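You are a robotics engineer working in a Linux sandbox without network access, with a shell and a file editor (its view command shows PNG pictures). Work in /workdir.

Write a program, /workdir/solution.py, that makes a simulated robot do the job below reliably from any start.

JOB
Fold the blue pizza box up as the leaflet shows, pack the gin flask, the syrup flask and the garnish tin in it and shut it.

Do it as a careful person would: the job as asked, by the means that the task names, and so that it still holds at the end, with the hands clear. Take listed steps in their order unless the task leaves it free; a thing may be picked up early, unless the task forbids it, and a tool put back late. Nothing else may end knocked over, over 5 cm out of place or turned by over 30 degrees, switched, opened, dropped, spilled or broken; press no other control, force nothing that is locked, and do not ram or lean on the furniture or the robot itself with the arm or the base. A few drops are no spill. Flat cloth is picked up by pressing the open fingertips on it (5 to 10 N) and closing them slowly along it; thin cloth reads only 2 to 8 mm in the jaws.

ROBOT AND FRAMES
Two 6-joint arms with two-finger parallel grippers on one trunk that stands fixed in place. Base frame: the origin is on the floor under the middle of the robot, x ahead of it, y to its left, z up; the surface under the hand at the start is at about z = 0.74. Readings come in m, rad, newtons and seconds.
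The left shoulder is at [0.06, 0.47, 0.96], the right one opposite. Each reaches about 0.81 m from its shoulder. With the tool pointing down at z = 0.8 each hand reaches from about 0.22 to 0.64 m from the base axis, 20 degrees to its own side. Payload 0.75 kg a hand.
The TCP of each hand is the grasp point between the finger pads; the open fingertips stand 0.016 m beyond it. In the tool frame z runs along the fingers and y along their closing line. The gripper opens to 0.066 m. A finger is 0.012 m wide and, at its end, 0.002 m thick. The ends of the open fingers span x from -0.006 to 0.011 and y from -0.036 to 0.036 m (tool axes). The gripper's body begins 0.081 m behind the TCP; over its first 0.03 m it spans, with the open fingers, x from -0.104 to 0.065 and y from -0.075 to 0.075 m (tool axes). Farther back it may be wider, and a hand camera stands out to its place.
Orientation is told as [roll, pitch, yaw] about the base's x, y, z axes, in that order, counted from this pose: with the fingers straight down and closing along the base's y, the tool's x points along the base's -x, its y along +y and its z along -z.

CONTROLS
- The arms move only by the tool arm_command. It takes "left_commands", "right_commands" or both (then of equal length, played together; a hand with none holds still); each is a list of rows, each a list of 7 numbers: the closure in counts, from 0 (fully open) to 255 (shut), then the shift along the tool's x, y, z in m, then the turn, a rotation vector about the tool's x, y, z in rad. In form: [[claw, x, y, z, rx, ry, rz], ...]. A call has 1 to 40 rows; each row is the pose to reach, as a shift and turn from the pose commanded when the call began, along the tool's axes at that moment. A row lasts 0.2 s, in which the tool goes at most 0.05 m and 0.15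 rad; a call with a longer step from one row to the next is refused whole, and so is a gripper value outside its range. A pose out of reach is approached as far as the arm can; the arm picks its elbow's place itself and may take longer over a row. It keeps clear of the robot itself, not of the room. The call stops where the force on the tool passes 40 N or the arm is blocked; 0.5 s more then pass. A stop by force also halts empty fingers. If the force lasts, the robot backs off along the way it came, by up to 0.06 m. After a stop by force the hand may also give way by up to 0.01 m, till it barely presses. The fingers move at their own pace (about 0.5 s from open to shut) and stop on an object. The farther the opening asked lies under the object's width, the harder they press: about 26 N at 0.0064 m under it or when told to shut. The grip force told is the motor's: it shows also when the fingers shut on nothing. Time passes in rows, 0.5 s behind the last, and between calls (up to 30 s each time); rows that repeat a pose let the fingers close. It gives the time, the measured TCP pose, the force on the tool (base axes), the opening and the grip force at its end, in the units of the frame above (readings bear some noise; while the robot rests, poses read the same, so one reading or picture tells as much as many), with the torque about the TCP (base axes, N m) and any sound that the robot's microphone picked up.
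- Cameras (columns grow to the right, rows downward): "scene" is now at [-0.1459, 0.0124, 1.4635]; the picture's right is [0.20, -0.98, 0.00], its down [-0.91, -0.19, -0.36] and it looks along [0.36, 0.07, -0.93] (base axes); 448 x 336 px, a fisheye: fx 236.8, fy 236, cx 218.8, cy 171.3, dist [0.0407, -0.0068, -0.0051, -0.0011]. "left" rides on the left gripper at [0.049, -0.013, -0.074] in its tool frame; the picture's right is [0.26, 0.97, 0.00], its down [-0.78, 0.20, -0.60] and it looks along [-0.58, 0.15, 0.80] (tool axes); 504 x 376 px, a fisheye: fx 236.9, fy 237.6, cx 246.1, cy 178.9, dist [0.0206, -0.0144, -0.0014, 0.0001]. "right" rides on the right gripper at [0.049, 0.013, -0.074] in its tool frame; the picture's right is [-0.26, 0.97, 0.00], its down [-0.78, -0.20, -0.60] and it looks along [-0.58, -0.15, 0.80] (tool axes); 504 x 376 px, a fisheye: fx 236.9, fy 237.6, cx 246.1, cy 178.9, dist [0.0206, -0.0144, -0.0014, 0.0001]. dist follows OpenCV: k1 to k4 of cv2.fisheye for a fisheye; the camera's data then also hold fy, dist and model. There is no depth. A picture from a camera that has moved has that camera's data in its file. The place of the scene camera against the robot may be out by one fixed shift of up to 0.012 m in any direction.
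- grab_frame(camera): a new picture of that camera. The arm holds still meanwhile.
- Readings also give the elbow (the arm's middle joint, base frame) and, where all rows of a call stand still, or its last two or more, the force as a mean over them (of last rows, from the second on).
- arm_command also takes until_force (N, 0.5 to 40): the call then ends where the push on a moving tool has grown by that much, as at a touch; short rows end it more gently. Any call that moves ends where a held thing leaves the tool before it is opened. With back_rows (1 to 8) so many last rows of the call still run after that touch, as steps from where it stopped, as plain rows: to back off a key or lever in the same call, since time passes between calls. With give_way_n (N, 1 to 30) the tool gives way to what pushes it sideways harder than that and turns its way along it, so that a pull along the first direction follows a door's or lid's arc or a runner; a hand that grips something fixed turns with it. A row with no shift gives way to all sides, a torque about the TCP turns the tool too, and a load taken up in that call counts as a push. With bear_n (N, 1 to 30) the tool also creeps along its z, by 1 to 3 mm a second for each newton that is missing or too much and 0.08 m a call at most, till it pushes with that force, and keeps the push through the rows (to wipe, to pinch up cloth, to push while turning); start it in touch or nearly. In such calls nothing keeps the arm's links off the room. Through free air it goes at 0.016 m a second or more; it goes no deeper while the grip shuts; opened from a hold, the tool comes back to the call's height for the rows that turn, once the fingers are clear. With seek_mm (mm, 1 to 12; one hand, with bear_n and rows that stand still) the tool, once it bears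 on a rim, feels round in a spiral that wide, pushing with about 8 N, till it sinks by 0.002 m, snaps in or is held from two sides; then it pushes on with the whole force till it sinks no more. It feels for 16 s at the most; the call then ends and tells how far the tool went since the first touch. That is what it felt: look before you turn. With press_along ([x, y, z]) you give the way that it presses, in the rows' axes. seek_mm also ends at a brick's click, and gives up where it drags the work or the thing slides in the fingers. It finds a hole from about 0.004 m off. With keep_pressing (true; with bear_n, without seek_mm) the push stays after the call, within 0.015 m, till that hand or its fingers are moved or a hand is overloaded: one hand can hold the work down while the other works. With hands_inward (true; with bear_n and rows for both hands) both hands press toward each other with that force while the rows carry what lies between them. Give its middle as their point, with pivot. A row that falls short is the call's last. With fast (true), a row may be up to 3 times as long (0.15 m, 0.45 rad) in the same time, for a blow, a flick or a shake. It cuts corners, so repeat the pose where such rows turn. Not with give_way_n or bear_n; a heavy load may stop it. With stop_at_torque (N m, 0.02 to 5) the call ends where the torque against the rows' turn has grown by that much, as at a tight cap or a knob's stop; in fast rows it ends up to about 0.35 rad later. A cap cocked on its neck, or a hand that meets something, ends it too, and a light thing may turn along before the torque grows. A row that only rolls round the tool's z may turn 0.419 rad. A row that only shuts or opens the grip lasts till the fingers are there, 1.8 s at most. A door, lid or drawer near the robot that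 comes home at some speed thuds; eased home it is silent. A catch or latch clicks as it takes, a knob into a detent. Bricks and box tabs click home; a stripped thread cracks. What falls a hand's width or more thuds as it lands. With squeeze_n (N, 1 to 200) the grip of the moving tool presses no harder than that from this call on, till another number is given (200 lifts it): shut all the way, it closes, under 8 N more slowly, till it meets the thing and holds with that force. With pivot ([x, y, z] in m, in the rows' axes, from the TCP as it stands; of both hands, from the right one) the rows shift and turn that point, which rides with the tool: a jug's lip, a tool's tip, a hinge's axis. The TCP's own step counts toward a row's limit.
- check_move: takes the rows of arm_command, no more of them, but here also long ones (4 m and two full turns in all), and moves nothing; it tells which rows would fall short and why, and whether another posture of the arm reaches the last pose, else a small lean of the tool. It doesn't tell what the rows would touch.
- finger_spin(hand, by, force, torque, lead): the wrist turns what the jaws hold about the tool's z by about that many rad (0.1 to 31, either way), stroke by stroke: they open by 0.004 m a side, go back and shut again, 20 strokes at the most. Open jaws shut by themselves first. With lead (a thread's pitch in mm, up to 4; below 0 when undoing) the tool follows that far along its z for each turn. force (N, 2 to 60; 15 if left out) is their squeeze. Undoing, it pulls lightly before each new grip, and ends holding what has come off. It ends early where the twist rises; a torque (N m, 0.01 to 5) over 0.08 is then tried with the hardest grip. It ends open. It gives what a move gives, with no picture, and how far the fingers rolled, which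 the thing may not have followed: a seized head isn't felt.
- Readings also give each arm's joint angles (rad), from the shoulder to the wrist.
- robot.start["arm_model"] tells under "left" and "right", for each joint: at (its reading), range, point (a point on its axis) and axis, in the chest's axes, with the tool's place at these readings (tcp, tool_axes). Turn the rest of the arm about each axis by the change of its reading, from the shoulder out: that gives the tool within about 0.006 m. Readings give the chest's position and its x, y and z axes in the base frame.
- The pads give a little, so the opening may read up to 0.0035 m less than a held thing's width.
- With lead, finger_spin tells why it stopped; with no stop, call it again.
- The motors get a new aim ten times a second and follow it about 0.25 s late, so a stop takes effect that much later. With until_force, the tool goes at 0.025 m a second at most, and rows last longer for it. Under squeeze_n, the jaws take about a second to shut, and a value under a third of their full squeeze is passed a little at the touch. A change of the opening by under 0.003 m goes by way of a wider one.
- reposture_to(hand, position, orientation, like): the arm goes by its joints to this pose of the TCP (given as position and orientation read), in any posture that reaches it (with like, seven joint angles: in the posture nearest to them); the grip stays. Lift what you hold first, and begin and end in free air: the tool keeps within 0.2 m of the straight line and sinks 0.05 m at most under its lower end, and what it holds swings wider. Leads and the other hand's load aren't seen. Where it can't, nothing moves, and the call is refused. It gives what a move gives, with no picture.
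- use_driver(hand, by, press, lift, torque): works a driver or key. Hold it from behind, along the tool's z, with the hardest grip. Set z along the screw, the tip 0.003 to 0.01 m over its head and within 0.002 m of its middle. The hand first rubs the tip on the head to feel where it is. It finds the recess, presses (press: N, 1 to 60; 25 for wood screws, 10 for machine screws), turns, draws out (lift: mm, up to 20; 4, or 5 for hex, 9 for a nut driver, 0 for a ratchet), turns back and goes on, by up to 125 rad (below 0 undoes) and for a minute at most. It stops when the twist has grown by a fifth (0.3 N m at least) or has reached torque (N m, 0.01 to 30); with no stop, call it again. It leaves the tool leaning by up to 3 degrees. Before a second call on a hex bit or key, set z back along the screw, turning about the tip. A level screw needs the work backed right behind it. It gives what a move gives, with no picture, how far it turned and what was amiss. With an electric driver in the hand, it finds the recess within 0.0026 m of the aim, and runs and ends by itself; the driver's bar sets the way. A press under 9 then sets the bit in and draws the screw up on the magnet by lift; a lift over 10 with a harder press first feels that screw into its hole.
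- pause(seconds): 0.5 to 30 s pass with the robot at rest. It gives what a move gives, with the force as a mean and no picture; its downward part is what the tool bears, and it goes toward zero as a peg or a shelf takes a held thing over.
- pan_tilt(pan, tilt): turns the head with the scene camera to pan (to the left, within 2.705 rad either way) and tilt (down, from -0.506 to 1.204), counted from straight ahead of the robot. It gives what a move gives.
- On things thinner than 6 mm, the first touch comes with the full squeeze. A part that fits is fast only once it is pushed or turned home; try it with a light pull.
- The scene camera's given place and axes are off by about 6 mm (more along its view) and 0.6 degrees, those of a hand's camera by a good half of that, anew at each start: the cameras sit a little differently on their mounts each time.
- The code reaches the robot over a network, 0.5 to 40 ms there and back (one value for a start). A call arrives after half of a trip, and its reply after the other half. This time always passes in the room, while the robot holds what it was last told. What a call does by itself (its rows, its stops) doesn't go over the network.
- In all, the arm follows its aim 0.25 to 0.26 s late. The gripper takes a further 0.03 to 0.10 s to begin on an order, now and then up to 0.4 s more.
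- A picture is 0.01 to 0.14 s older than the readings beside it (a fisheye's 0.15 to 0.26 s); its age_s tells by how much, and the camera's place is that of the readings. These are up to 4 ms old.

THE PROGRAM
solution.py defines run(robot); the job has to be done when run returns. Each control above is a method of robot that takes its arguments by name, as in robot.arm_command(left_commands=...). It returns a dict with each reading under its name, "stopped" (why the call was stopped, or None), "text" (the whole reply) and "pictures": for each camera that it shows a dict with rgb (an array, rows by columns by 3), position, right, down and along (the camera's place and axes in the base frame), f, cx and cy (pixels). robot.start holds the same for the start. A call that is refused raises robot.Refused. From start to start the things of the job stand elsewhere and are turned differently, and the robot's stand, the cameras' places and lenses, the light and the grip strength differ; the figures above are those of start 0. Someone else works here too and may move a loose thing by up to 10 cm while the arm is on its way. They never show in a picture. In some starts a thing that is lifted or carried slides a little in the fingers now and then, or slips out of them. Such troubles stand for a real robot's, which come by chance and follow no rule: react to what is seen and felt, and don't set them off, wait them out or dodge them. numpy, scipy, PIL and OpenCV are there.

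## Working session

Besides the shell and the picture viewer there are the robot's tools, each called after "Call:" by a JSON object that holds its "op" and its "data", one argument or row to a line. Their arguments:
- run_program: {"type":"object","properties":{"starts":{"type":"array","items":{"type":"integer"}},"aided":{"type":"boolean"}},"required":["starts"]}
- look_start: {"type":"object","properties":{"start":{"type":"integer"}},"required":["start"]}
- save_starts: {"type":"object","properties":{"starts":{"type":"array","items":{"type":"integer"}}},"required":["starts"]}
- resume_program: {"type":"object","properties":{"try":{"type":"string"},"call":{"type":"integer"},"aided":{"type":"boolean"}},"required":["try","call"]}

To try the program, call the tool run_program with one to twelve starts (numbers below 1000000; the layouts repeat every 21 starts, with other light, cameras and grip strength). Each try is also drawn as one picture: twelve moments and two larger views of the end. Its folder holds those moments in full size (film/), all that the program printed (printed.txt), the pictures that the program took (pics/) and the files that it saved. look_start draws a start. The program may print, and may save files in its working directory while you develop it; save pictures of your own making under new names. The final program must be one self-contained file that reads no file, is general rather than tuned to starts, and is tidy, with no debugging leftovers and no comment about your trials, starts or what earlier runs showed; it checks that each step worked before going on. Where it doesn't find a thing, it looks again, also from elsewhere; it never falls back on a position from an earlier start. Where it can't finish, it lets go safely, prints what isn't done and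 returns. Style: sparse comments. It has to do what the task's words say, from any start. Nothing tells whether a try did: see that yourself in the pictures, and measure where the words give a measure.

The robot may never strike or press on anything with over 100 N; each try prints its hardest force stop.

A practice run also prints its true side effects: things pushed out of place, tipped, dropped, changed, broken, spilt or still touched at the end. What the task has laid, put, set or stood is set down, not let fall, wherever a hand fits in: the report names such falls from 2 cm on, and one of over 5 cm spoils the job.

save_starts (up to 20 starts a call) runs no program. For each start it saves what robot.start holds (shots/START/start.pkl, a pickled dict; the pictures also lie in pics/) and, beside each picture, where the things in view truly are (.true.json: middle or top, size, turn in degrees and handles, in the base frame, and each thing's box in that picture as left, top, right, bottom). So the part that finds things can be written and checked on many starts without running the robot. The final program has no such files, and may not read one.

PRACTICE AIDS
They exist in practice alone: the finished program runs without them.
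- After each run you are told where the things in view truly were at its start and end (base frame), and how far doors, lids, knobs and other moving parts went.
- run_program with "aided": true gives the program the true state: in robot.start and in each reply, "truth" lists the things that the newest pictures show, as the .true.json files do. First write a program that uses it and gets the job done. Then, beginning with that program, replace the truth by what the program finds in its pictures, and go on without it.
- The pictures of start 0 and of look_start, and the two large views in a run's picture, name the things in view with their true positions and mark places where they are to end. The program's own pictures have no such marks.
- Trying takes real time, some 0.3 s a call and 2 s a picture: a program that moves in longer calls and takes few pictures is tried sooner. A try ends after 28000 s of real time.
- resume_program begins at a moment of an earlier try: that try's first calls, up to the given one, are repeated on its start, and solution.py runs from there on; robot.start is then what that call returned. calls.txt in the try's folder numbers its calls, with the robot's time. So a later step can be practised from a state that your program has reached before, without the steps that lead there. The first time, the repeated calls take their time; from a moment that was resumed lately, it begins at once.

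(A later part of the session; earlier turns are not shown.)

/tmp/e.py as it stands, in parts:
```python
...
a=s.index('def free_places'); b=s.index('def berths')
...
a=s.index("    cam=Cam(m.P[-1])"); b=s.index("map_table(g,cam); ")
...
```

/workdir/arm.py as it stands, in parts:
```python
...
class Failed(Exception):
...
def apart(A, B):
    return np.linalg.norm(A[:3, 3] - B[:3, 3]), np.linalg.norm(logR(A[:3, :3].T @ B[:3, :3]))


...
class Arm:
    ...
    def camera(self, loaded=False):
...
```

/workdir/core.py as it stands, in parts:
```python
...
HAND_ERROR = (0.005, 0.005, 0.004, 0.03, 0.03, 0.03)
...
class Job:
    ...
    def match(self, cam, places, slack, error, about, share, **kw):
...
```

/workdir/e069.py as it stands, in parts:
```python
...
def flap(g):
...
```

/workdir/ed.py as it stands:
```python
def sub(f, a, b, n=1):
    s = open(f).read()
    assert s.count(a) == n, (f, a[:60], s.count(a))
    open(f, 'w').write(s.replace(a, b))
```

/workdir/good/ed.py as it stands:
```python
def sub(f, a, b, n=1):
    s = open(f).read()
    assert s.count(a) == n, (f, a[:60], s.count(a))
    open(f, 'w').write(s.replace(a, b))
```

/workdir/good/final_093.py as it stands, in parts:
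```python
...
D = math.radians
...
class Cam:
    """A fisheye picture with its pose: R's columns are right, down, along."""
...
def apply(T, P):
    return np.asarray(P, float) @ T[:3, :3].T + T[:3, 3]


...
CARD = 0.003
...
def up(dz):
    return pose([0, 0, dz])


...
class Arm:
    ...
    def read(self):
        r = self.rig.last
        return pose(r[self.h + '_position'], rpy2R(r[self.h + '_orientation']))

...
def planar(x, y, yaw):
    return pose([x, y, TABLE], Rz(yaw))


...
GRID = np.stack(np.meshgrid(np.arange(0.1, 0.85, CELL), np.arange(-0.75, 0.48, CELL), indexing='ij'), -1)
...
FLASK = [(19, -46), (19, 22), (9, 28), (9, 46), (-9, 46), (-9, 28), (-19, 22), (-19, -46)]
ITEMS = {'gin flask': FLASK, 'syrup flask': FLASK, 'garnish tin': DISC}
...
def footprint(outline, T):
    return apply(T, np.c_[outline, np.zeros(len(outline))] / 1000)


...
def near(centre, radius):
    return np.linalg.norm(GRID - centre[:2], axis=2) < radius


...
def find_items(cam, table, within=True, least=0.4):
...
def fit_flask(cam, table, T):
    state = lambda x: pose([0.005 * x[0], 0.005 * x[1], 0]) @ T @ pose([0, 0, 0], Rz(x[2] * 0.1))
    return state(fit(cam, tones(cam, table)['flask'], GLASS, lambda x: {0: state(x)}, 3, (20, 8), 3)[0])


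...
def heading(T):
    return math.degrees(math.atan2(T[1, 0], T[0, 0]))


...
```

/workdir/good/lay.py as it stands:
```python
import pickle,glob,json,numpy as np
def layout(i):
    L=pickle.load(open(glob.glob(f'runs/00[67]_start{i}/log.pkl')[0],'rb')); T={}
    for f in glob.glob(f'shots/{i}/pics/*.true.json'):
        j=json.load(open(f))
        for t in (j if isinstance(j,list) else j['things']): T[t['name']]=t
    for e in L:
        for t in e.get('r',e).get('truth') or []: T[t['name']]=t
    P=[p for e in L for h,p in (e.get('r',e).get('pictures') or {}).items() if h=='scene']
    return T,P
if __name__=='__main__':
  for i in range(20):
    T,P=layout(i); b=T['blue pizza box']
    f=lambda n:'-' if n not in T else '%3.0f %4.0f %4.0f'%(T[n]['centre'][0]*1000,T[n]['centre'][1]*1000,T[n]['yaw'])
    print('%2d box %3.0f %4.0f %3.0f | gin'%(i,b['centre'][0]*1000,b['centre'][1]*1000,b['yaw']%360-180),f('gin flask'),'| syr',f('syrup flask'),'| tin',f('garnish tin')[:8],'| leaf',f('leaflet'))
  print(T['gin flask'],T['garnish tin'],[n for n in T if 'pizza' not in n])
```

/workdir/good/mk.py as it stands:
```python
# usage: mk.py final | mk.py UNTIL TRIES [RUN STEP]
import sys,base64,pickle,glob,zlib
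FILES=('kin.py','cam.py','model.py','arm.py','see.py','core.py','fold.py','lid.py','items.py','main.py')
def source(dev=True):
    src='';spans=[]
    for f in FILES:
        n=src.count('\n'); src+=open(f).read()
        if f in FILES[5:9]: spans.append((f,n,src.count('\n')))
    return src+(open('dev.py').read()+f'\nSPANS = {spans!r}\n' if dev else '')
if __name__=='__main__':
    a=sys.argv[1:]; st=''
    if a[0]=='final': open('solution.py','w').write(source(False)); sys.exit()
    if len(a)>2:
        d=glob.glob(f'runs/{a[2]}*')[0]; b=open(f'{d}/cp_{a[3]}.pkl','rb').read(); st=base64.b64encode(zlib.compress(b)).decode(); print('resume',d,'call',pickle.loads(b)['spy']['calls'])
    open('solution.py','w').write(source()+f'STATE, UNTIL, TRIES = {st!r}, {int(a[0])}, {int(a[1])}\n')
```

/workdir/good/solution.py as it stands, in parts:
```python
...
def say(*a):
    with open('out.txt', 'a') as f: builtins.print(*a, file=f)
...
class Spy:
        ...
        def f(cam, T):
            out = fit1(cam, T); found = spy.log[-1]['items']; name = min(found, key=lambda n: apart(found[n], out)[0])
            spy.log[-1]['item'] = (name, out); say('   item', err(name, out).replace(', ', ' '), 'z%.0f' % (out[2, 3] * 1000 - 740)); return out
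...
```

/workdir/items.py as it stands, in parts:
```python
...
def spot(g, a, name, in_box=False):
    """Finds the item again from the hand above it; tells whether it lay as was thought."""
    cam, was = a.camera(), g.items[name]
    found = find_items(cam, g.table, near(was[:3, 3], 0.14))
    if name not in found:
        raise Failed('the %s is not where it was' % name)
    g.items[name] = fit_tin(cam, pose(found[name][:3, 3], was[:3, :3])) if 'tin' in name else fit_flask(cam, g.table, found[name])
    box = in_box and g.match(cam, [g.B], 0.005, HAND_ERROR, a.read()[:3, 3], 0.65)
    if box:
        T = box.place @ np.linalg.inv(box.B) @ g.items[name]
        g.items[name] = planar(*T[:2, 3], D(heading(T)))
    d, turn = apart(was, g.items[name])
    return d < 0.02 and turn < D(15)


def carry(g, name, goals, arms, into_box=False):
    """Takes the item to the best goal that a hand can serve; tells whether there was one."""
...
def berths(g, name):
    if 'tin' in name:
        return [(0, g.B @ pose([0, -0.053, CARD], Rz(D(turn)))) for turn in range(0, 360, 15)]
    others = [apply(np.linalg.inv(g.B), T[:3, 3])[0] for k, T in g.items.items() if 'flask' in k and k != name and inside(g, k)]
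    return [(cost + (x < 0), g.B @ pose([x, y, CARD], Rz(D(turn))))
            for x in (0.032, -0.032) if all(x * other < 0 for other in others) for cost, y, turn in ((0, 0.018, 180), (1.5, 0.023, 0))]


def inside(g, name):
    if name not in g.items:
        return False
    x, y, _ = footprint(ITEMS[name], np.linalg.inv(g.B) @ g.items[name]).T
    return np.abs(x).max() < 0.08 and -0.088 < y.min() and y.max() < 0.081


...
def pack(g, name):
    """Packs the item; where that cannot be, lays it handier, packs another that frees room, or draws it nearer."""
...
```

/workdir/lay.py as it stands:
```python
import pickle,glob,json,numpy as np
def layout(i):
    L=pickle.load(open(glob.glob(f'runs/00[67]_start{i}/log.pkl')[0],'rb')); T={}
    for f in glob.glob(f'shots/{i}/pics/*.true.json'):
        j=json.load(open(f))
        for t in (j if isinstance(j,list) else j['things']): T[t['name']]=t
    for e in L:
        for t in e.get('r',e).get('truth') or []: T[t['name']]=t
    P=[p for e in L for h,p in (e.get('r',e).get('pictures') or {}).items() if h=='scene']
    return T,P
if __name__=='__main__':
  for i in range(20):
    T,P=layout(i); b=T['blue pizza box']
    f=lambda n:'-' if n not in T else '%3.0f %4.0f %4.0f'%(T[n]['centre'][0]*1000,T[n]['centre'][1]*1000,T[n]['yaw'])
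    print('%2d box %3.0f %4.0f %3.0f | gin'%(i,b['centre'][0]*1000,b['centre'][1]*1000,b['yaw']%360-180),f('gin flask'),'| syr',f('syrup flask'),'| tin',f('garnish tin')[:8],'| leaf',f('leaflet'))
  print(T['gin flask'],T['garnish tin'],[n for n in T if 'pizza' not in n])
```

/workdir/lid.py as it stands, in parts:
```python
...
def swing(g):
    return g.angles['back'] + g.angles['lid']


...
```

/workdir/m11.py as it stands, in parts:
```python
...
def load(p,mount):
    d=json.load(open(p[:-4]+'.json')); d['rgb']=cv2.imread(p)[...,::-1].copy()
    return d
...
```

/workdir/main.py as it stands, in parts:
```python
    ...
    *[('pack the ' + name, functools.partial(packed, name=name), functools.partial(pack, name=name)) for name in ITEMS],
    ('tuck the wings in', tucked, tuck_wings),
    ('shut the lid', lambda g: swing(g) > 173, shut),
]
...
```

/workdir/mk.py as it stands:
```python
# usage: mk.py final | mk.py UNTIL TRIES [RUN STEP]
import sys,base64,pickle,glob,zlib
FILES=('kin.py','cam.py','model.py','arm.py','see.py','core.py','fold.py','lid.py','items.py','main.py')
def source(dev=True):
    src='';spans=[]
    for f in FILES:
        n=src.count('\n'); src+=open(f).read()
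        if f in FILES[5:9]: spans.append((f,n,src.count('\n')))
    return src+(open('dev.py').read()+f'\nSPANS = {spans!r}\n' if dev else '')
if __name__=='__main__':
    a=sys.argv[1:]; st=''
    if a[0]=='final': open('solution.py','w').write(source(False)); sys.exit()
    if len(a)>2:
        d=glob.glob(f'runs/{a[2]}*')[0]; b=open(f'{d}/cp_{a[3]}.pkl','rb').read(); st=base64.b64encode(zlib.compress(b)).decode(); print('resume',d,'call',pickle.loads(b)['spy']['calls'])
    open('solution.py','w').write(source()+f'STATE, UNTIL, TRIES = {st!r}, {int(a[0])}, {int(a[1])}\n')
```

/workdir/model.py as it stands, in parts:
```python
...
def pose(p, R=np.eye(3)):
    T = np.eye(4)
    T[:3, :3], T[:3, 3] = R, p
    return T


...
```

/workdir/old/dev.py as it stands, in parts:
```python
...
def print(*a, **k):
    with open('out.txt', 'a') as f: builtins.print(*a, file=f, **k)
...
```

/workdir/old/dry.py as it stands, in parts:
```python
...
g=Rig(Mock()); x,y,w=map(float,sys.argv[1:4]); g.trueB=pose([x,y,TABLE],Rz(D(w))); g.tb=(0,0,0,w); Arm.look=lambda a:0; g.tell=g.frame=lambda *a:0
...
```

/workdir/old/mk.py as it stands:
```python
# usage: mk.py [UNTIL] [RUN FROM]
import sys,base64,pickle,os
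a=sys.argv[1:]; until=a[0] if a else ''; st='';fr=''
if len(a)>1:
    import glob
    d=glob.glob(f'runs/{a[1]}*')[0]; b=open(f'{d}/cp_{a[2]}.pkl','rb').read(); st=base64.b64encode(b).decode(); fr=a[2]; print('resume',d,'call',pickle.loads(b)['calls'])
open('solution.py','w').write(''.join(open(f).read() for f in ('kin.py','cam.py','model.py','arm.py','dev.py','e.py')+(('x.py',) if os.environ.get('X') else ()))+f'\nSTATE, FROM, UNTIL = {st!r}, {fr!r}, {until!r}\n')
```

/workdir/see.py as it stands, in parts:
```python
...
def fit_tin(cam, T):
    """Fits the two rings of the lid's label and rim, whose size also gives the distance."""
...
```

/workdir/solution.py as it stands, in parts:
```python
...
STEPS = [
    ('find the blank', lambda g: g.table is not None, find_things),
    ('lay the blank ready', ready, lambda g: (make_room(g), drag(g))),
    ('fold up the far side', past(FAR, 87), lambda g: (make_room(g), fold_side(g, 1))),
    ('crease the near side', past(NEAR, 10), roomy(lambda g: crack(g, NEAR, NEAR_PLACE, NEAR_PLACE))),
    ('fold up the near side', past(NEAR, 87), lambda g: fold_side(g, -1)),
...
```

View /workdir/v/a.png

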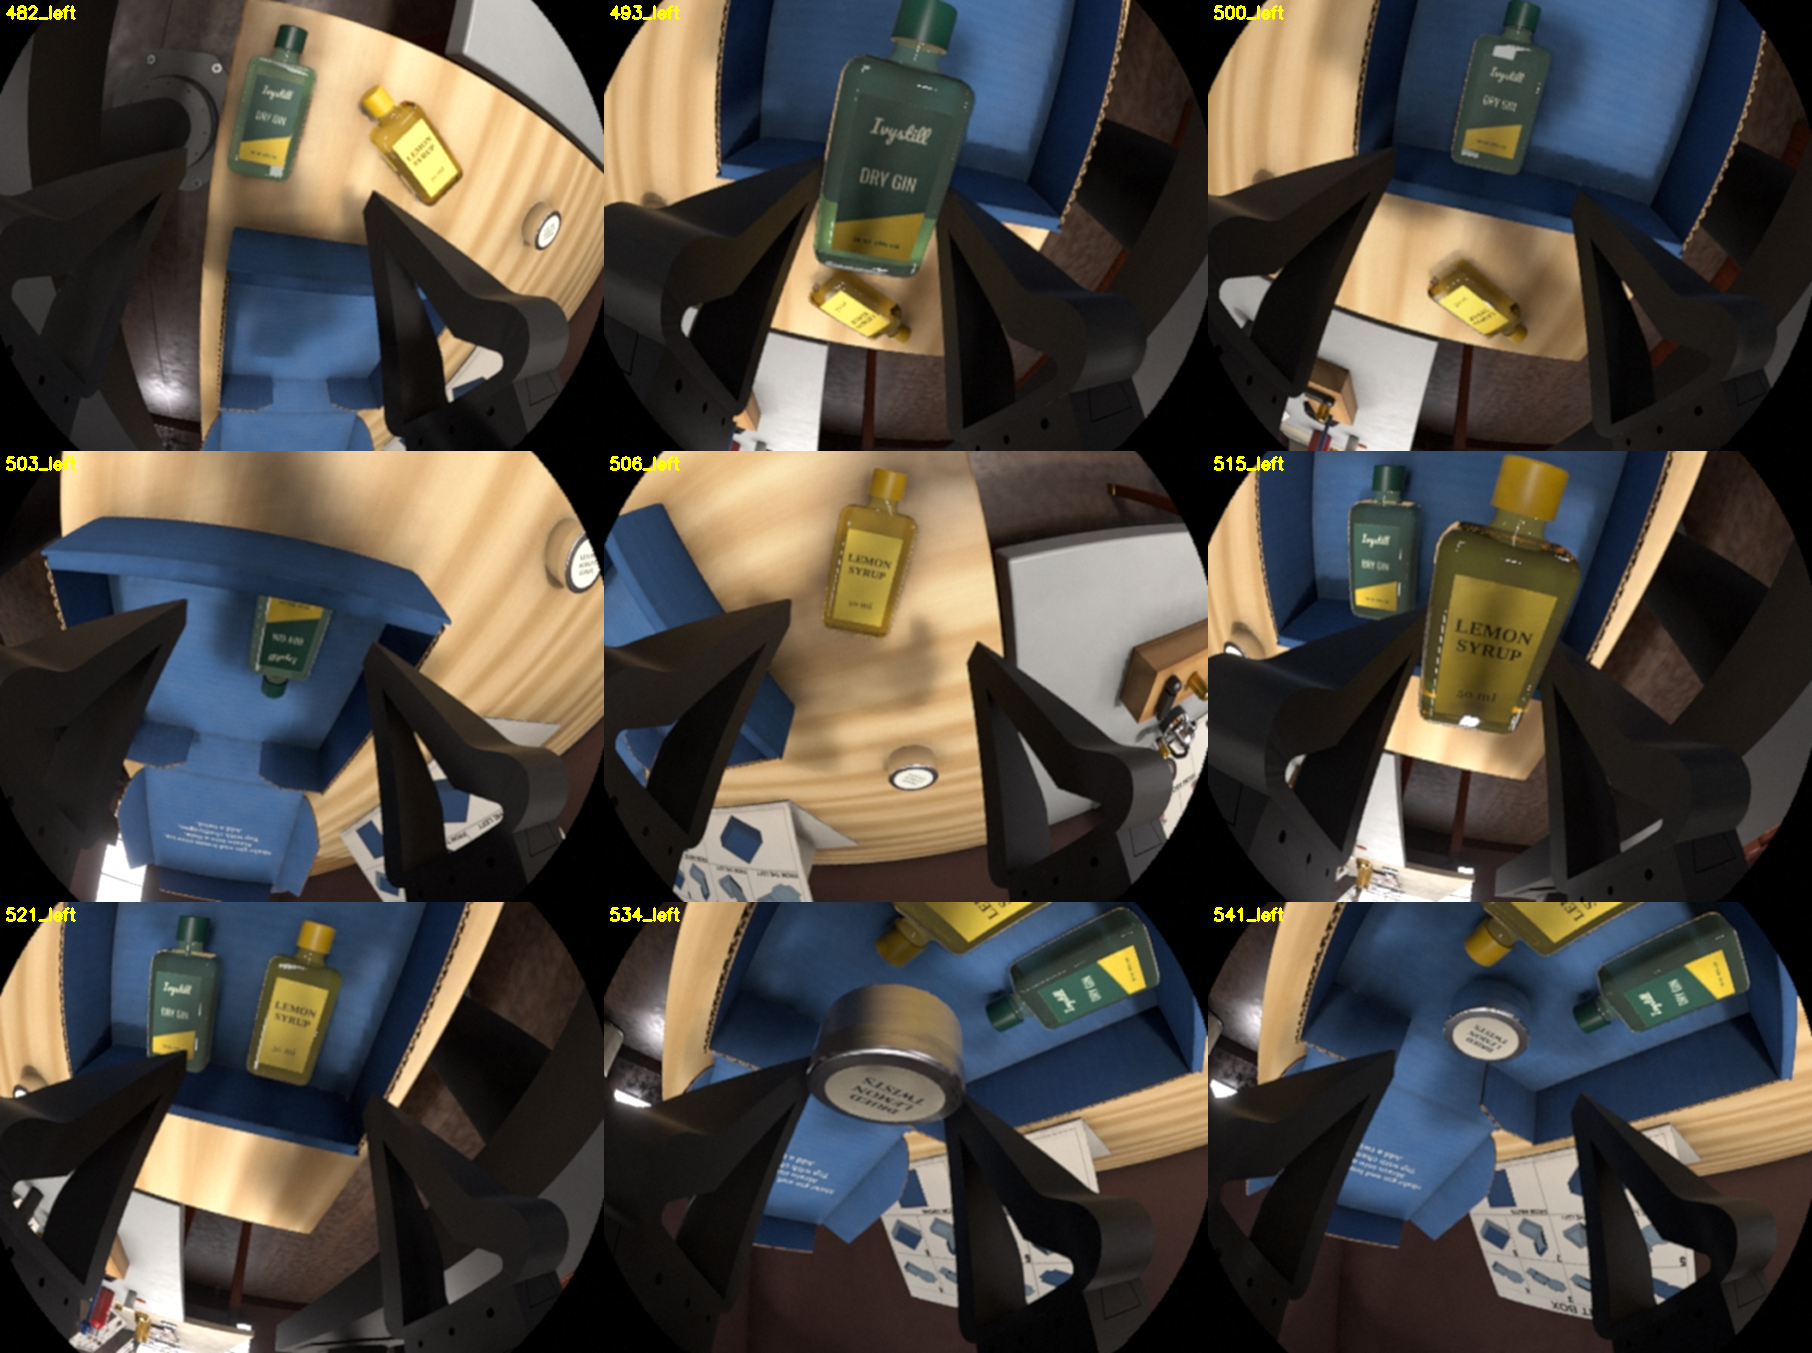

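```bash
cd /workdir && cat > m12.py <<'E'
import sys,glob,json,cv2,numpy as np,pickle
exec(open('good/final_093.py').read())
for d in sorted(glob.glob('runs/08[0-7]*')+glob.glob('runs/09[0-2]*')):
    try: L=pickle.load(open(d+'/log.pkl','rb'))
    except Exception as e: continue
    out=[]
    for e in L:
        if 'item' in e and 'flask' in e['item'][0] and e['true'].get('front',0)>80:
            n=e['item'][0]; t=e['things'][n]; T=np.linalg.inv(e['trueB'])@planar(*t['centre'][:2],D(t['yaw']))
            P=footprint(FLASK,T)*1000
            if np.abs(P[:,:2]).max()<95:
                E=footprint(FLASK,np.linalg.inv(e['trueB'])@e['item'][1])*1000
                out.append('%s x%.0f y%.0f..%.0f t%.0f (est %.0f)'%(n[:3],T[0,3]*1000,P[:,1].min(),P[:,1].max(),heading(T),E[:,1].max()))
    tw=[e for e in L if 'tuck' in e['where']]
    if tw:
        e=tw[-1]
        for n in ITEMS:
            t=e['things'][n]; T=np.linalg.inv(e['trueB'])@planar(*t['centre'][:2],D(t['yaw'])); P=footprint(ITEMS[n],T)*1000
            out.append('END %s %.0f,%.0f..%.0f'%(n[:3],T[0,3]*1000,P[:,1].min(),P[:,1].max()))
    if out: print(d[5:],' | '.join(out))
E
python3 m12.py
```

```text
080_start10 gin x33 y-24..68 t180 (est 78) | syr x-30 y-22..70 t-179 (est 80) | END gin 33,-25..68 | END syr -30,-22..70 | END gar 4,-76..-29
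080_start29 gin x34 y-30..62 t-179 (est 58) | syr x-32 y-29..63 t180 (est 57) | END gin 33,-30..63 | END syr -33,-30..63 | END gar -3,-74..-26
080_start35 gin x32 y-26..66 t180 (est 64) | syr x-32 y-27..65 t180 (est 62) | END gin 33,-25..67 | END syr -31,-28..64 | END gar -3,-77..-29
082_start20 gin x26 y-21..71 t-179 (est 61) | syr x-31 y-18..74 t-0 (est 72) | END gin 26,-18..75 | END syr -31,-17..75 | END gar 1,-74..-26
082_start32 gin x29 y-30..63 t3 (est 62) | syr x-36 y-25..68 t178 (est 75) | END gin 30,-14..79 | END syr -36,-25..67 | END gar 1,-78..-30
082_start36 gin x27 y-35..58 t179 (est 65) | syr x-35 y-29..63 t180 (est 68)
087_start21 gin x30 y-28..64 t180 (est 62) | syr x-34 y-27..66 t179 (est 65) | END gin 29,-24..69 | END syr -35,-27..66 | END gar 0,-77..-29
087_start22 gin x32 y-36..56 t-179 (est 59) | syr x-30 y-30..62 t-179 (est 65) | END gin 33,-31..64 | END syr -31,-31..61 | END gar 1,-74..-26
087_start24 gin x33 y-39..54 t-178 (est 47) | syr x-32 y-22..70 t180 (est 63) | END gin 34,-39..55 | END syr -31,-22..70 | END gar -0,-85..-37
087_start25 gin x32 y-28..64 t179 (est 61) | syr x-34 y-21..71 t-180 (est 73) | END gin 33,-26..67 | END syr -34,-20..72 | END gar 1,-75..-27
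087_start33 gin x38 y-24..69 t-178 (est 64) | syr x-27 y-16..77 t2 (est 78) | syr x-27 y-16..77 t2 (est 72) | syr x-30 y-28..64 t180 (est 56) | END gin 39,-23..70 | END syr -29,-28..64 | END gar 8,-77..-29
087_start36 gin x26 y-34..58 t-179 (est 65) | syr x-35 y-28..64 t180 (est 70) | END gin 29,-29..66 | END syr -35,-28..64 | END gar 0,-76..-28
087_start38 gin x34 y-30..63 t-179 (est 64) | syr x-32 y-19..73 t-0 (est 78) | END gin 34,-28..65 | END syr -33,-19..74 | END gar 1,-73..-25
087_start39 gin x29 y-28..64 t1 (est 61) | syr x-37 y-20..72 t180 (est 71) | END gin 30,-23..70 | END syr -37,-21..72 | END gar -4,-75..-29
090_start1010 gin x25 y-37..56 t179 (est 58) | syr x-36 y-27..66 t179 (est 67) | END gin 26,-34..62 | END syr -35,-27..65 | END gar -3,-78..-31
090_start1015 gin x41 y-12..80 t-179 (est 68) | gin x41 y-12..80 t-179 (est 63) | gin x43 y-18..74 t180 (est 63) | syr x-24 y-45..48 t-179 (est 36) | END gin 43,-17..75 | END syr -25,-44..49 | END gar 12,-75..-28
090_start1023 gin x28 y-36..57 t-178 (est 64) | syr x-35 y-29..63 t-179 (est 67) | END gin 30,-31..64 | END syr -36,-28..65 | END gar -3,-75..-27
091_start1023 syr x-34 y-24..70 t-177 (est 63) | END gin 31,-32..63 | END syr -34,-24..70 | END gar -5,-75..-27
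092_start1010 syr x-39 y-31..62 t178 (est 62) | END gin 32,-30..64 | END syr -39,-31..62 | END gar -1,-80..-32
```

```bash
cd /workdir && for r in 082_start32 087_start22 087_start36; do echo == $r; sed -n '/-- 14 /,$p' runs/$r/out.txt | grep -E "gin=|syr=|box=|^--" | cut -c1-170; done
```

```text
== 082_start32
-- 14 pack the gin flask: call 441 t 857
#452 carry:71<pack:192 l[175 183 45] o39 f30.7 gin=532,148,88,1,48
#453 carry:72<pack:192 l[19 37 74] o39 f31.0 gin=387,7,0,2,77
#456 set_down:92<carry:78 l[29 25 40] o39 f31.5 gin=397,-4,2,1,42
#457 set_down:92<carry:78 l[32 24 41] o39 f31.4 gin=400,-5,2,1,44
#458 set_down:95<carry:78 l[32 13 12] o39 f31.5 gin=400,-17,2,1,14
-- 15 pack the syrup flask: call 462 t 887
#470 carry:71<pack:192 l[36 174 45] o39 f30.6 syr=414,138,-92,1,49
#471 carry:72<pack:192 l[-32 31 84] o39 f30.8 syr=333,-21,178,3,88
#474 set_down:92<carry:78 l[-29 38 40] o39 f31.3 syr=337,-14,-180,3,43
#475 set_down:92<carry:78 l[-33 37 39] o39 f30.8 syr=334,-14,180,2,42
#476 set_down:92<carry:78 l[-32 38 43] o39 f31.2 syr=334,-14,179,2,47
#477 set_down:95<carry:78 l[-33 40 12] o39 f31.1 syr=333,-12,179,2,15
-- 16 pack the garnish tin: call 481 t 914
#494 set_down:95<carry:78 l[7 -53 10] o46 f30.7 gin=399,-13,3,0,14 gar=372,-86,42,2,23
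#495 set_down:96<carry:78 l[7 -53 10] o54 f0.1 gin=403,-11,5,0,14 gar=371,-86,42,0,15
#496 set_down:97<carry:78 l[-13 -15 78] o66 f0.0 gin=400,0,3,0,14
-- 17 tuck the wings in: call 498 t 937
#503 hold:12<tuck_wings:162 l[4 99 19] o8 f30.7 box=369,-31,1,0
#504 hold:15<tuck_wings:162 l[3 98 19] o8 f31.1 box=357,-37,-2,0 gin=389,-6,1,0,14 syr=322,-15,177,0,14 gar=357,-91,39,0,15
#516 tuck_wings:168 l[26 98 45] o66 f0.1 back=35 box=357,-41,-2,0 gin=389,-10,1,0,14 syr=322,-19,177,0,14 gar=357,-95,39,0,15
#533 tuck_wings:196 l[-15 -25 133] o66 f0.5 r[17 -27 143] o66 f0.1 F[26 10 -7] w-=111 w+=112 box=361,-38,-3,0 gin=393,-7,0,0,14 syr=326,-15,176,0,14 gar=360,-92,39,0,15
-- 18 shut the lid: call 540 t 1017
-- DONE t 1059
== 087_start22
-- 14 pack the gin flask: call 491 t 926
#502 carry:71<pack:192 l[-78 167 49] o39 f33.2 gin=280,149,4,0,52
#503 carry:72<pack:192 l[22 40 78] o39 f33.0 gin=381,11,172,1,83
#504 carry:72<pack:192 l[31 33 82] o39 f33.5 gin=392,3,-176,2,87
#507 set_down:92<carry:78 l[32 27 40] o39 f33.1 gin=393,-3,-179,1,44
#508 set_down:92<carry:78 l[33 23 42] o39 f32.9 gin=394,-6,-179,2,47
#509 set_down:95<carry:78 l[32 18 10] o39 f33.0 gin=393,-12,-179,1,14
-- 15 pack the syrup flask: call 513 t 964
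#521 carry:71<pack:192 l[49 240 48] o39 f32.9 syr=414,203,-164,0,52
#522 carry:72<pack:192 l[-30 30 82] o39 f33.2 box=361,-24,0,0 syr=329,-10,-178,6,81
#525 set_down:92<carry:78 l[-27 34 42] o39 f32.7 syr=332,-6,-179,6,40
#526 set_down:92<carry:78 l[-30 33 41] o39 f32.8 syr=329,-6,-179,6,39
#527 set_down:92<carry:78 l[-27 32 46] o39 f32.9 syr=332,-8,-179,6,45
#528 set_down:92<carry:78 l[-28 32 44] o39 f33.2 syr=331,-7,-179,6,42
#529 set_down:95<carry:78 l[-28 31 15] o40 f32.9 syr=331,-9,-179,2,15
-- 16 pack the garnish tin: call 533 t 991
#550 set_down:96<carry:78 l[4 -49 3] o54 f0.1 gin=395,-8,-172,0,14
-- 17 tuck the wings in: call 553 t 1016
#558 hold:12<tuck_wings:162 l[4 96 20] o8 f33.2 box=361,-21,1,0 gar=362,-71,0,0,15
#559 hold:15<tuck_wings:162 l[4 95 21] o8 f32.4 box=358,-33,3,0 gin=391,-17,-170,0,14 syr=327,-20,-178,0,15 gar=361,-84,2,0,15
#573 tuck_wings:175 r[55 -28 141] o66 f0.6 back=91 lid=38 box=359,-36,3,0
#585 tuck_wings:197 l[-17 -14 120] o66 f0.1 r[19 -12 123] o66 f0.7 back=88 w-=116 lid=55 syr=328,-23,-177,0,14
-- 18 shut the lid: call 591 t 1092
#594 shut:231 l[5 120 100] o66 f0.1 gin=394,-19,-168,0,14
#601 shut:236 l[0 86 62] o66 f0.0 r[44 11 71] o66 f0.6 lid=82 flap=112 box=362,-36,4,0
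-- DONE t 1135
== 087_start36
-- 14 pack the gin flask: call 484 t 916
#497 carry:71<pack:192 l[68 167 47] o39 f33.0 gin=418,125,88,0,50
#498 carry:72<pack:192 l[40 33 86] o39 f32.5 gin=391,-15,179,5,90
#501 set_down:92<carry:78 l[28 28 48] o39 f33.2 gin=380,-20,-179,4,52
#502 set_down:95<carry:78 l[29 21 13] o39 f32.7 back=35 gin=380,-26,-179,4,17
#503 set_down:96<carry:78 l[28 20 10] o46 f0.0 gin=381,-26,-179,0,14
-- 15 pack the syrup flask: call 506 t 945
#517 carry:68<pack:195 l[-85 124 20] o42 f32.9 syr=276,89,-76,1,11
#518 carry:71<pack:195 l[-88 126 55] o42 f32.3 syr=273,90,-76,0,46
#519 carry:72<pack:195 l[-52 156 45] o42 f33.2 syr=311,112,-103,1,36
#520 set_down:92<carry:78 l[-56 156 40] o42 f32.8 syr=306,112,-103,1,31
#522 set_down:95<carry:78 l[-75 152 20] o42 f32.5 syr=287,109,-102,0,11
#535 carry:71<pack:195 l[-78 157 56] o41 f32.6 syr=286,109,-102,1,51
#536 carry:72<pack:195 l[-77 162 53] o41 f33.1 syr=286,110,-121,2,48
#537 set_down:92<carry:78 l[-76 160 48] o41 f33.1 syr=287,109,-121,1,43
#538 set_down:95<carry:78 l[-80 155 16] o41 f32.9 syr=282,103,-122,1,11
#552 carry:71<pack:192 l[-78 156 50] o39 f33.4 syr=285,101,-121,0,54
#553 carry:72<pack:192 l[-32 30 85] o39 f33.1 syr=319,-33,179,4,86
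#556 set_down:92<carry:78 l[-36 37 42] o39 f33.3 syr=315,-26,-179,4,43
#557 set_down:92<carry:78 l[-31 37 44] o39 f33.1 syr=321,-26,-179,4,45
#558 set_down:95<carry:78 l[-32 38 12] o39 f32.8 syr=320,-24,-179,1,14
#559 set_down:96<carry:78 l[-34 40 7] o46 f0.5 box=355,-41,1,0
-- 16 pack the garnish tin: call 562 t 1021
#578 set_down:95<carry:78 l[6 -49 12] o46 f32.7 gin=381,-28,-175,0,14 gar=356,-93,-96,3,16
#579 set_down:96<carry:78 l[6 -47 6] o54 f0.3 gin=384,-24,-168,0,14 gar=355,-94,-96,0,15
-- 17 tuck the wings in: call 582 t 1046
#588 tuck_wings:168 l[35 98 48] o66 f0.0 box=354,-45,1,0 syr=320,-28,-179,0,14 gar=355,-97,-96,0,15
-- 18 shut the lid: call 612 t 1111
#613 shut:228 r[55 5 100] o66 f0.0 lid=68 box=356,-42,1,0
#614 shut:230 l[5 149 98] o66 f0.0 syr=321,-25,-178,0,14
-- DONE t 1154
```

```bash
cd /workdir && cat > m13.py <<'E'
import sys,glob,json,cv2,numpy as np,pickle,zlib
exec(open('good/final_093.py').read())
def mkcam(d):
    c=Cam.__new__(Cam); vars(c).update(d); c.rgb=cv2.imdecode(d['rgb'],1); c.view=np.frombuffer(zlib.decompress(d['view']),np.uint8).reshape(c.rgb.shape[:2]).astype(np.float32); return c
table=np.ones(GRID.shape[:2],bool)
res={}
for d in sorted(glob.glob('runs/08[0-7]*')+glob.glob('runs/09[0-2]*')):
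    try: L=pickle.load(open(d+'/log.pkl','rb'))
    except Exception as e: continue
    out=[]
    for k,e in enumerate(L):
        if not e.get('fit') or not ('tuck_wings:162' in e['where'] or 'hold' in e['where'] and 'tuck' in e['where'] or e['where'].startswith('match') and 0 or 'spot' in e['where']): continue
        cam=mkcam(e['cam']); Bf=e['fit'][0]; S=planar(0.4,0,0)
        M=up(-CARD)@S@np.linalg.inv(Bf); cam.p=apply(M,cam.p); cam.R=M[:3,:3]@cam.R
        kind='spot' if 'spot' in e['where'] else 'hold'
        if kind=='spot' and 'item' in L[k-1]: kind+=L[k-1]['item'][0][:3]
        try: F=find_items(cam,table,near(np.array([0.4,0]),0.09))
        except Failed: out.append('nt'); continue
        t=kind
        for n,T in F.items():
            if 'flask' not in n: continue
            tr=e['things'][n]; Tt=np.linalg.inv(e['trueB'])@planar(*tr['centre'][:2],D(tr['yaw'])); Pt=footprint(FLASK,Tt)*1000
            T=np.linalg.inv(S)@fit_flask(cam,table,T); P=footprint(FLASK,T)*1000
            t+=' %s %.0f(%.0f)'%(n[:3],P[:,1].max(),Pt[:,1].max()); res.setdefault((kind,n[:3]),[]).append(round(P[:,1].max()-Pt[:,1].max()))
        out.append(t)
    if out: print(d[5:],' | '.join(out))
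for k,v in res.items(): print(k,sorted(v))
E
timeout 570 python3 m13.py
```

```text
080_start10 spotgar | spotgin gin 67(68) | spotsyr syr 69(70) gin 67(68)
080_start20 spotgar
080_start29 spotgar | spotgin gin 62(62) | spotsyr syr 62(63) gin 64(63)
080_start35 spotgar | spotgin gin 61(66) | spotsyr syr 61(65) gin 65(67)
082_start20 spotgin gin 70(71) | spotsyr syr 62(74) gin 62(71) | spotgar gin 75(73)
082_start32 spotgin gin 65(63) | spotsyr syr 67(68) gin 63(63) | spotgar gin 80(79) syr 67(68)
082_start36 spotgin gin 58(58) | spotsyr syr 61(63) gin 56(58)
087_start21 spotgin gin 62(64) | spotsyr syr 63(66) gin 62(64) | spotgar gin 70(69)
087_start22 spotgin gin 54(56) | spotsyr syr 62(62) gin 54(56) | spotgar gin 62(64) syr 63(62)
087_start24 spotgin gin 52(54) | spotsyr syr 68(70) gin 51(54) | spotgar syr 69(70) gin 54(55)
087_start25 spotgin gin 64(64) | spotsyr syr 70(71) gin 63(64) | spotgar gin 68(67)
087_start33 spotgin gin 67(69) | spotsyr syr 80(77) gin 89(69) | spotsyr syr 62(64) gin 67(69) | spotgar gin 68(69)
087_start36 spotgin gin 58(58) | spotsyr syr 61(64) gin 56(59) | spotgar gin 66(65)
087_start38 spotgin gin 58(63) | spotsyr syr 71(73) gin 56(63) | spotgar gin 64(64)
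087_start39 spotgin gin 63(64) | spotsyr syr 70(72) gin 65(65) | spotgar gin 73(70)
090_start1010 spotgin gin 56(56) | spotsyr syr 63(66) gin 53(56) | spotgar gin 61(61)
090_start1015 spotgin gin 80(80) | spotgin gin 74(74) | spotsyr syr 46(48) gin 75(74) | spotgar gin 75(74) syr 49(49)
090_start1023 spotgin gin 56(57) | spotsyr syr 62(63) gin 50(57) | spotgar gin 63(64)
091_start1023 spotsyr syr 70(70) gin 63(62)
092_start1010 spotsyr syr 59(62) gin 61(64)
('spotgin', 'gin') [-5, -5, -3, -2, -2, -2, -2, -1, -1, -1, -1, -1, 0, 0, 0, 0, 0, 2]
('spotsyr', 'syr') [-12, -3, -3, -3, -3, -2, -2, -2, -2, -2, -2, -2, -2, -2, -1, -1, -1, -1, 0, 4]
('spotsyr', 'gin') [-9, -7, -6, -3, -3, -3, -3, -3, -2, -2, -2, -2, -2, -1, -1, 0, 0, 1, 2, 20]
('spotgar', 'gin') [-2, -1, -1, -1, -1, 0, 0, 0, 1, 1, 1, 2, 2]
('spotgar', 'syr') [-1, -1, 0, 1]
```

```bash
cd /workdir && grep -h "see .*shut:24" runs/08[0-7]*/out.txt runs/09[0-2]*/out.txt | cut -c1-150; grep -n "laid\|inside(" *.py | grep -v "^solution\|^m1" ; cat dry.py
```

```text
   see #588 look:89<shut:241 161/158 odd7 local[-6 -12 6] world[-13 -10] -3 back:90(90) lid:91(92) flap:102(95)
   see #569 look:89<shut:241 151/154 odd1 local[1 2 1] world[2 1] 1 back:90(90) lid:91(92)
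   see #619 look:89<shut:241 171/169 odd4 local[7 2 5] world[5 0] -0 back:90(90) lid:91(92)
   see #701 look:89<shut:241 150/153 odd3 local[-1 -2 4] world[-8 -3] -3 back:91(90) lid:91(92) flap:101(94)
   see #554 look:89<shut:241 155/154 odd8 local[2 -3 7] world[3 -2] 1 back:90(90) lid:91(92)
   see #510 look:89<shut:241 147/147 odd1 local[1 1 3] world[-1 0] -1 back:91(90) lid:91(92)
   see #607 look:89<shut:241 157/156 odd2 local[0 0 1] world[-8 -1] -3 back:90(90) lid:91(92)
   see #479 look:89<shut:241 159/159 odd3 local[5 5 0] world[2 3] -1 back:90(90) lid:91(92)
   see #579 look:89<shut:241 164/164 odd3 local[-1 -3 2] world[-1 -3] 0 back:90(90) lid:91(92) flap:101(96)
   see #532 look:89<shut:241 159/157 odd13 local[-14 -2 -8] world[-7 -3] 2 back:90(90) lid:91(92)
   see #627 look:89<shut:241 153/152 odd15 local[14 -4 13] world[11 -4] -0 back:90(90) lid:90(92)
   see #559 look:89<shut:241 159/158 odd1 local[-3 -1 -1] world[-5 -1] -1 back:90(90) lid:91(92)
   see #606 look:89<shut:241 159/157 odd9 local[13 2 8] world[5 1] -2 back:90(90) lid:91(92)
   see #562 look:89<shut:245 174/171 odd18 local[17 3 11] world[18 1] 2 back:90(90) lid:91(92)
   see #593 look:89<shut:245 150/149 odd27 local[-21 -1 -13] world[-24 -2] -3 back:90(90) lid:91(92) w+:94(88)
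   see #573 look:89<shut:245 167/166 odd18 local[13 -3 13] world[8 -2] -0 back:90(90) lid:91(92)
   see #566 look:89<shut:245 163/164 odd17 local[16 -2 13] world[12 -2] -1 back:90(90) lid:91(92)
   see #528 look:89<shut:245 165/165 odd16 local[18 4 10] world[21 3] 3 back:90(90) lid:91(92)
core.py:20:        self.items, self.laid, self.shift, self.clicks = {}, set(), np.zeros(3), 0
core.py:56:            if name != without and name not in self.laid:
items.py:81:        g.laid.add(name)
items.py:234:    others = [apply(np.linalg.inv(g.B), T[:3, 3])[0] for k, T in g.items.items() if 'flask' in k and k != name and inside(g, k)]
items.py:239:def inside(g, name):
items.py:247:    return name in g.laid and inside(g, name)
items.py:253:    g.laid.discard(name)
items.py:260:    for item in sorted(g.items.keys() - g.laid | {name}, key=lambda k: (k != name, k)):
items.py:261:        if any(carry(g, item, berths(g, item), [a], True) for a in arms) or inside(g, item):
items.py:262:            g.laid.add(item)
pre.py:7:    g.last = g.robot.pause(seconds=0.5); g.held = g.view = None; g.laid = {'gin flask', 'garnish tin'}
# usage: dry.py layouts... : reach / leaflet check without the robot
import sys,pickle,time
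from mk import source
from lay import layout
exec(source()+"STATE=''\n")
say=builtins.print
Failed.__init__=lambda e,*a:(Exception.__init__(e,*a),print('    FAILED',where(),*a))[0]
class Mock:
    class Refused(Exception): pass
    def __init__(s,i):
        s.start=pickle.load(open(f'shots/{i}/start.pkl','rb')); s.r=dict(s.start,text='',stopped=None); s.T,s.P=layout(i) if i<20 else (pickle.load(open('runs/080_start20/cp_1.pkl','rb'))['spy']['things'],None)
    def arm_command(s,**kw):
        for h in SIDE:
            if h+'_commands' in kw:
                a=getattr(g,h); T=fk(h,a.q); s.r[h+'_position']=T[:3,3]; s.r[h+'_orientation']=Rot.from_matrix(T[:3,:3]@R0).as_euler('xyz'); s.r[h+'_opening']=max(.002,OPEN*(1-a.grip/255)); s.r[h+'_grasp_force']=15; s.r[h+'_joint angles']=np.insert(a.q,2,0)
        s.r['t']+=.2*len(list(kw.values())[0])+.5; s.n=getattr(s,'n',0)+1
        return dict(s.r)
    def pause(s,seconds): s.r['t']+=seconds; return dict(s.r)
plan0=Arm.plan
def plan(a,T,*r):
    out=plan0(a,T,*r); w=where()
    d=np.linalg.norm(T[:3,3]-T[:3,2]*L3-shoulder(a.h)); c=clearance(g.room-(g.room<.001),T,OPEN*(1-a.grip/255))
    if d>.592: warn[w+' far']=max(warn.get(w+' far',0),round(d*1000))
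    if c<0: warn[w+' room']=min(warn.get(w+' room',0),round(c*1000))
    if np.abs(a.q[[3,5]]).max()>2.93: warn[w+' wrist']=round(np.abs(a.q[[3,5]]).max(),2)
    if abs(a.q[4])<.12: warn[w+' sing']=round(a.q[4],2)
    return out
Arm.plan=plan; Arm.pinch=lambda a,*r:a.jaws(0)
def look(g,*a,**k): g.options=[{}]; return g.B
Job.look=look; Job.watch=lambda g,*a:look(g) is not None; Job.survey=lambda g:g.park()
def spot(g,a,n,b=0): return True
holds=lambda a,n:True
sd=set_down
def set_down(a,T,name): sd(a,T,name); V and print('    ',a.h,name,np.round(T[:2,3]*1000),'lean %.0f'%math.degrees(math.acos(-T[2,2])))
V='-v' in sys.argv; last=int(sys.argv[sys.argv.index('-u')+1]) if '-u' in sys.argv else 99
for i in [int(x) for x in sys.argv[1:(sys.argv+['-v']).index('-u' if '-u' in sys.argv else '-v')]]:
    m=Mock(i); g=Job(m); warn={}; b=m.T['blue pizza box']; g.B=planar(*b['centre'][:2],D(b['yaw']-180)); t0=time.time()
    g.items={n:planar(*m.T[n]['centre'][:2],D(m.T[n]['yaw'])) for n in ITEMS}
    if i<20: cam=Cam(m.P[-1]); cam.view=clear_view(cam,'scene'); B=find_box(cam,g.B,{},[[0]],.05)[0]; cam.p+=(g.B-Sight(cam,B,{},{},(.008,.008,.05),(0,0,.008,0,0,0),B[:3,3],gap=3,reaches=(12,6)).B)[:3,3]; map_table(g,cam)
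    else: st=pickle.load(open('runs/080_start20/cp_1.pkl','rb')); g.table,g.room=st['table'],st['room']
    g.park(); print(i)
    for what,done,step in STEPS[1:last]:
        try:
            for k in range(3):
                if not done(g): step(g); g.clicks=2*(g.clicks>0 or 'roll' in what)
            if not done(g): print('   NOT DONE',what)
            if 'ready' in what and any(in_the_way(g,n) for n in ITEMS): print('   in the way',[n for n in ITEMS if in_the_way(g,n)])
        except Failed as e: break
    print('   t %.0f calls %d cpu %.0f'%(m.r['t'],m.n,time.time()-t0),warn)
```

```bash
cd /workdir && mkdir -p good/src093 && cp kin.py cam.py model.py arm.py see.py core.py fold.py lid.py items.py main.py good/src093/ && python3 - <<'E'
from ed import sub
sub('core.py',"= {}, set(), np.zeros(3), 0","= {}, {}, np.zeros(3), 0")
sub('items.py','''    """Finds the item again from the hand above it; tells whether it lay as was thought."""
    cam, was = a.camera(), g.items[name]
    found = find_items(cam, g.table, near(was[:3, 3], 0.14))
    if name not in found:
        raise Failed('the %s is not where it was' % name)
    g.items[name] = fit_tin(cam, pose(found[name][:3, 3], was[:3, :3])) if 'tin' in name else fit_flask(cam, g.table, found[name])
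    box = in_box and g.match(cam, [g.B], 0.005, HAND_ERROR, a.read()[:3, 3], 0.65)
    if box:
        T = box.place @ np.linalg.inv(box.B) @ g.items[name]
        g.items[name] = planar(*T[:2, 3], D(heading(T)))
''','''    """Finds the item again from the hand above it, in the tray with its neighbours; tells whether it lay as was thought."""
    cam, was = a.camera(), g.items[name]
    box = in_box and g.match(cam, [g.B], 0.005, HAND_ERROR, a.read()[:3, 3], 0.65)
    if box:
        M = up(-CARD) @ box.place @ np.linalg.inv(box.B)
        cam.p, cam.R = apply(M, cam.p), M[:3, :3] @ cam.R
    found = find_items(cam, g.table, near(was[:3, 3], 0.14))
    if name not in found:
        raise Failed('the %s is not where it was' % name)
    for k, T in found.items():
        if k == name or box and k in g.laid and apart(g.B @ g.laid[k], T)[0] < 0.03:
            g.items[k] = fit_tin(cam, pose(T[:3, 3], g.items.get(k, T)[:3, :3])) if 'tin' in k else fit_flask(cam, g.table, T)
            if in_box:
                g.laid[k] = in_tray(g, k)
''')
sub('items.py',"        g.laid.add(name)\n    spot","        g.laid[name] = in_tray(g, name)\n    spot")
sub('items.py','''def spot(g''','''def in_tray(g, name):
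    return np.linalg.inv(g.B) @ g.items[name]


def spot(g''')
sub('items.py','''pose([0, -0.053, CARD]''','''pose([0, -0.057, CARD]''')
sub('items.py','''    others = [apply(np.linalg.inv(g.B), T[:3, 3])[0] for k, T in g.items.items() if 'flask' in k and k != name and inside(g, k)]
''','''    placed = {k: in_tray(g, k) for k in g.items} | g.laid
    others = [T[0, 3] for k, T in placed.items() if 'flask' in k and k != name and np.abs(T[:2, 3]).max() < 0.09]
''')
sub('items.py',"((0, 0.018, 180), (1.5, 0.023, 0))","((0, 0.016, 180), (1.5, 0.02, 0))")
sub('items.py','''def inside(g, name):
    if name not in g.items:
        return False
    x, y, _ = footprint(ITEMS[name], np.linalg.inv(g.B) @ g.items[name]).T
    return np.abs(x).max() < 0.08 and -0.088 < y.min() and y.max() < 0.081


def packed(g, name):
    return name in g.laid and inside(g, name)
''','''def inside(name, T):
    """Whether the item, at T in the tray, leaves room for the wings and the flap."""
    x, y, _ = footprint(ITEMS[name], T).T
    return np.abs(x).max() < 0.08 and -0.093 < y.min() and y.max() < 0.076


def packed(g, name):
    return name in g.laid and name in g.items and inside(name, in_tray(g, name))


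def astray(g):
    return [name for name in ITEMS if name not in g.laid or not inside(name, g.laid[name])]
''')
sub('items.py',"    g.laid.discard(name)\n","    g.laid.pop(name, None)\n")
sub('items.py','''        if any(carry(g, item, berths(g, item), [a], True) for a in arms) or inside(g, item):
            g.laid.add(item)
''','''        if any(carry(g, item, berths(g, item), [a], True) for a in arms) or inside(item, in_tray(g, item)):
            g.laid[item] = in_tray(g, item)
''')
sub('main.py','''    ('tuck the wings in',''','''    ('keep the items clear of the flap', lambda g: not astray(g), lambda g: pack(g, astray(g)[0])),
    ('tuck the wings in',''')
sub('main.py',"swing(g) > 173","swing(g) > 178.5")
E
python3 --version; grep -n "| {\|} |" good/final_093.py | head; (for p in "0 1 2 3 4 5" "6 7 8 9 10" "11 12 13 14 15" "16 17 18 19 20"; do timeout 560 python3 dry.py $p > dry_${p%% *}.txt 2>&1 & done; wait); cat dry_0.txt dry_6.txt dry_11.txt dry_16.txt | cut -c1-220; nproc
```

```text
Python 3.13.15
1881:    for item in sorted(g.items.keys() - g.laid | {name}, key=lambda k: (k != name, k)):
0
   t 805 calls 316 cpu 8 {}
1
   t 824 calls 327 cpu 10 {}
2
   t 853 calls 340 cpu 18 {}
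3
   t 814 calls 319 cpu 11 {'scoop:159<fold_side:192 room': -7}
4
   t 844 calls 337 cpu 15 {}
5
   t 864 calls 348 cpu 7 {}
6
   t 847 calls 338 cpu 13 {}
7
   t 832 calls 327 cpu 13 {}
8
   t 847 calls 339 cpu 14 {}
9
   t 840 calls 337 cpu 13 {}
10
   t 808 calls 319 cpu 11 {}
11
   t 825 calls 330 cpu 11 {}
12
   t 825 calls 327 cpu 11 {}
13
   t 824 calls 327 cpu 12 {}
14
   t 843 calls 337 cpu 15 {}
15
   t 884 calls 352 cpu 14 {}
16
   t 851 calls 338 cpu 13 {}
17
   t 838 calls 337 cpu 14 {}
18
   t 921 calls 370 cpu 16 {'park:49 far': 597}
19
   t 822 calls 327 cpu 11 {}
20
   t 950 calls 377 cpu 13 {}
2
```

```bash
cd /workdir && python3 mk.py 99 3 && cat >> solution.py <<'E'

_run, _berths, _inside = run, berths, inside
def run(robot):
    import pickle
    key = [round(float(v), 2) for v in robot.start['left_position'][:2]]
    box = [t for t in robot.start.get('truth', []) if t['name'] == 'blue pizza box']
    mode = MODES.get(round(box[0]['centre'][0] * 1000) if box else 0, 0)
    victim, y = [('gin flask', 0.036), ('syrup flask', 0.036), ('gin flask', 0.042)][mode]
    say('MODE', mode, key, box and box[0]['centre'])
    first = [True]
    def b(g, name):
        out = _berths(g, name)
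        if name == victim and g.table is not None and len(g.items) > 1 and 'garnish tin' not in g.laid:
            return [(c, g.B @ pose([apply(np.linalg.inv(g.B), T[:3, 3])[0], y, CARD], np.linalg.inv(g.B)[:3, :3] @ T[:3, :3])) for c, T in out]
        return out
    globals()['berths'] = b
    for k, (what, done, step) in enumerate(STEPS):
        if what == 'pack the ' + victim: STEPS[k] = (what, lambda g: victim in g.laid, step)
        if 'clear of the flap' in what and mode == 2: STEPS[k] = (what, lambda g: True, step)
    _run(robot)
E
python3 - <<'E'
import json,glob,pickle
from lay import layout
for i in range(20):
    T,P=layout(i); print(i,T['blue pizza box']['centre'], end='; ')
print()
for i in (16,11,0,7,3,4):
    print(i,[ (f.split('/')[-1],[t['name'] for t in (lambda j: j if isinstance(j,list) else j.get('things',[]))(json.load(open(f))) if t['name']=='blue pizza box']) for f in glob.glob(f'shots/{i}/pics/*.true.json')])
E
```

```text
0 [0.417, -0.132, 0.741]; 1 [0.417, -0.133, 0.741]; 2 [0.329, -0.241, 0.741]; 3 [0.352, -0.12, 0.741]; 4 [0.473, -0.176, 0.741]; 5 [0.405, -0.28, 0.741]; 6 [0.345, -0.154, 0.741]; 7 [0.445, -0.097, 0.741]; 8 [0.457, -0.306, 0.741]; 9 [0.389, -0.175, 0.741]; 10 [0.33, -0.143, 0.741]; 11 [0.444, -0.298, 0.741]; 12 [0.321, -0.162, 0.741]; 13 [0.391, -0.181, 0.741]; 14 [0.26, -0.151, 0.741]; 15 [0.363, -0.332, 0.741]; 16 [0.457, -0.233, 0.741]; 17 [0.37, -0.305, 0.741]; 18 [0.359, -0.283, 0.741]; 19 [0.441, -0.203, 0.741]; 
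16 [('000_scene.true.json', ['blue pizza box']), ('000_right.true.json', ['blue pizza box']), ('000_left.true.json', ['blue pizza box'])]
11 [('000_scene.true.json', ['blue pizza box']), ('000_right.true.json', ['blue pizza box']), ('000_left.true.json', ['blue pizza box'])]
0 [('000_scene.true.json', ['blue pizza box']), ('000_right.true.json', ['blue pizza box']), ('000_left.true.json', ['blue pizza box'])]
7 [('000_scene.true.json', ['blue pizza box']), ('000_right.true.json', ['blue pizza box']), ('000_left.true.json', ['blue pizza box'])]
3 [('000_scene.true.json', ['blue pizza box']), ('000_right.true.json', ['blue pizza box']), ('000_left.true.json', ['blue pizza box'])]
4 [('000_scene.true.json', ['blue pizza box']), ('000_right.true.json', ['blue pizza box']), ('000_left.true.json', ['blue pizza box'])]
```

```bash
cd /workdir && python3 - <<'E'
from ed import sub
sub('solution.py',"    mode = MODES.get(round(box[0]['centre'][0] * 1000) if box else 0, 0)\n","    by = box[0]['centre'][1] if box else -0.2\n    mode = 1 if by > -0.15 else 2 if by < -0.27 else 0\n")
E
python3 -c "import ast;ast.parse(open('solution.py').read())"
```

```text
(no output)
```

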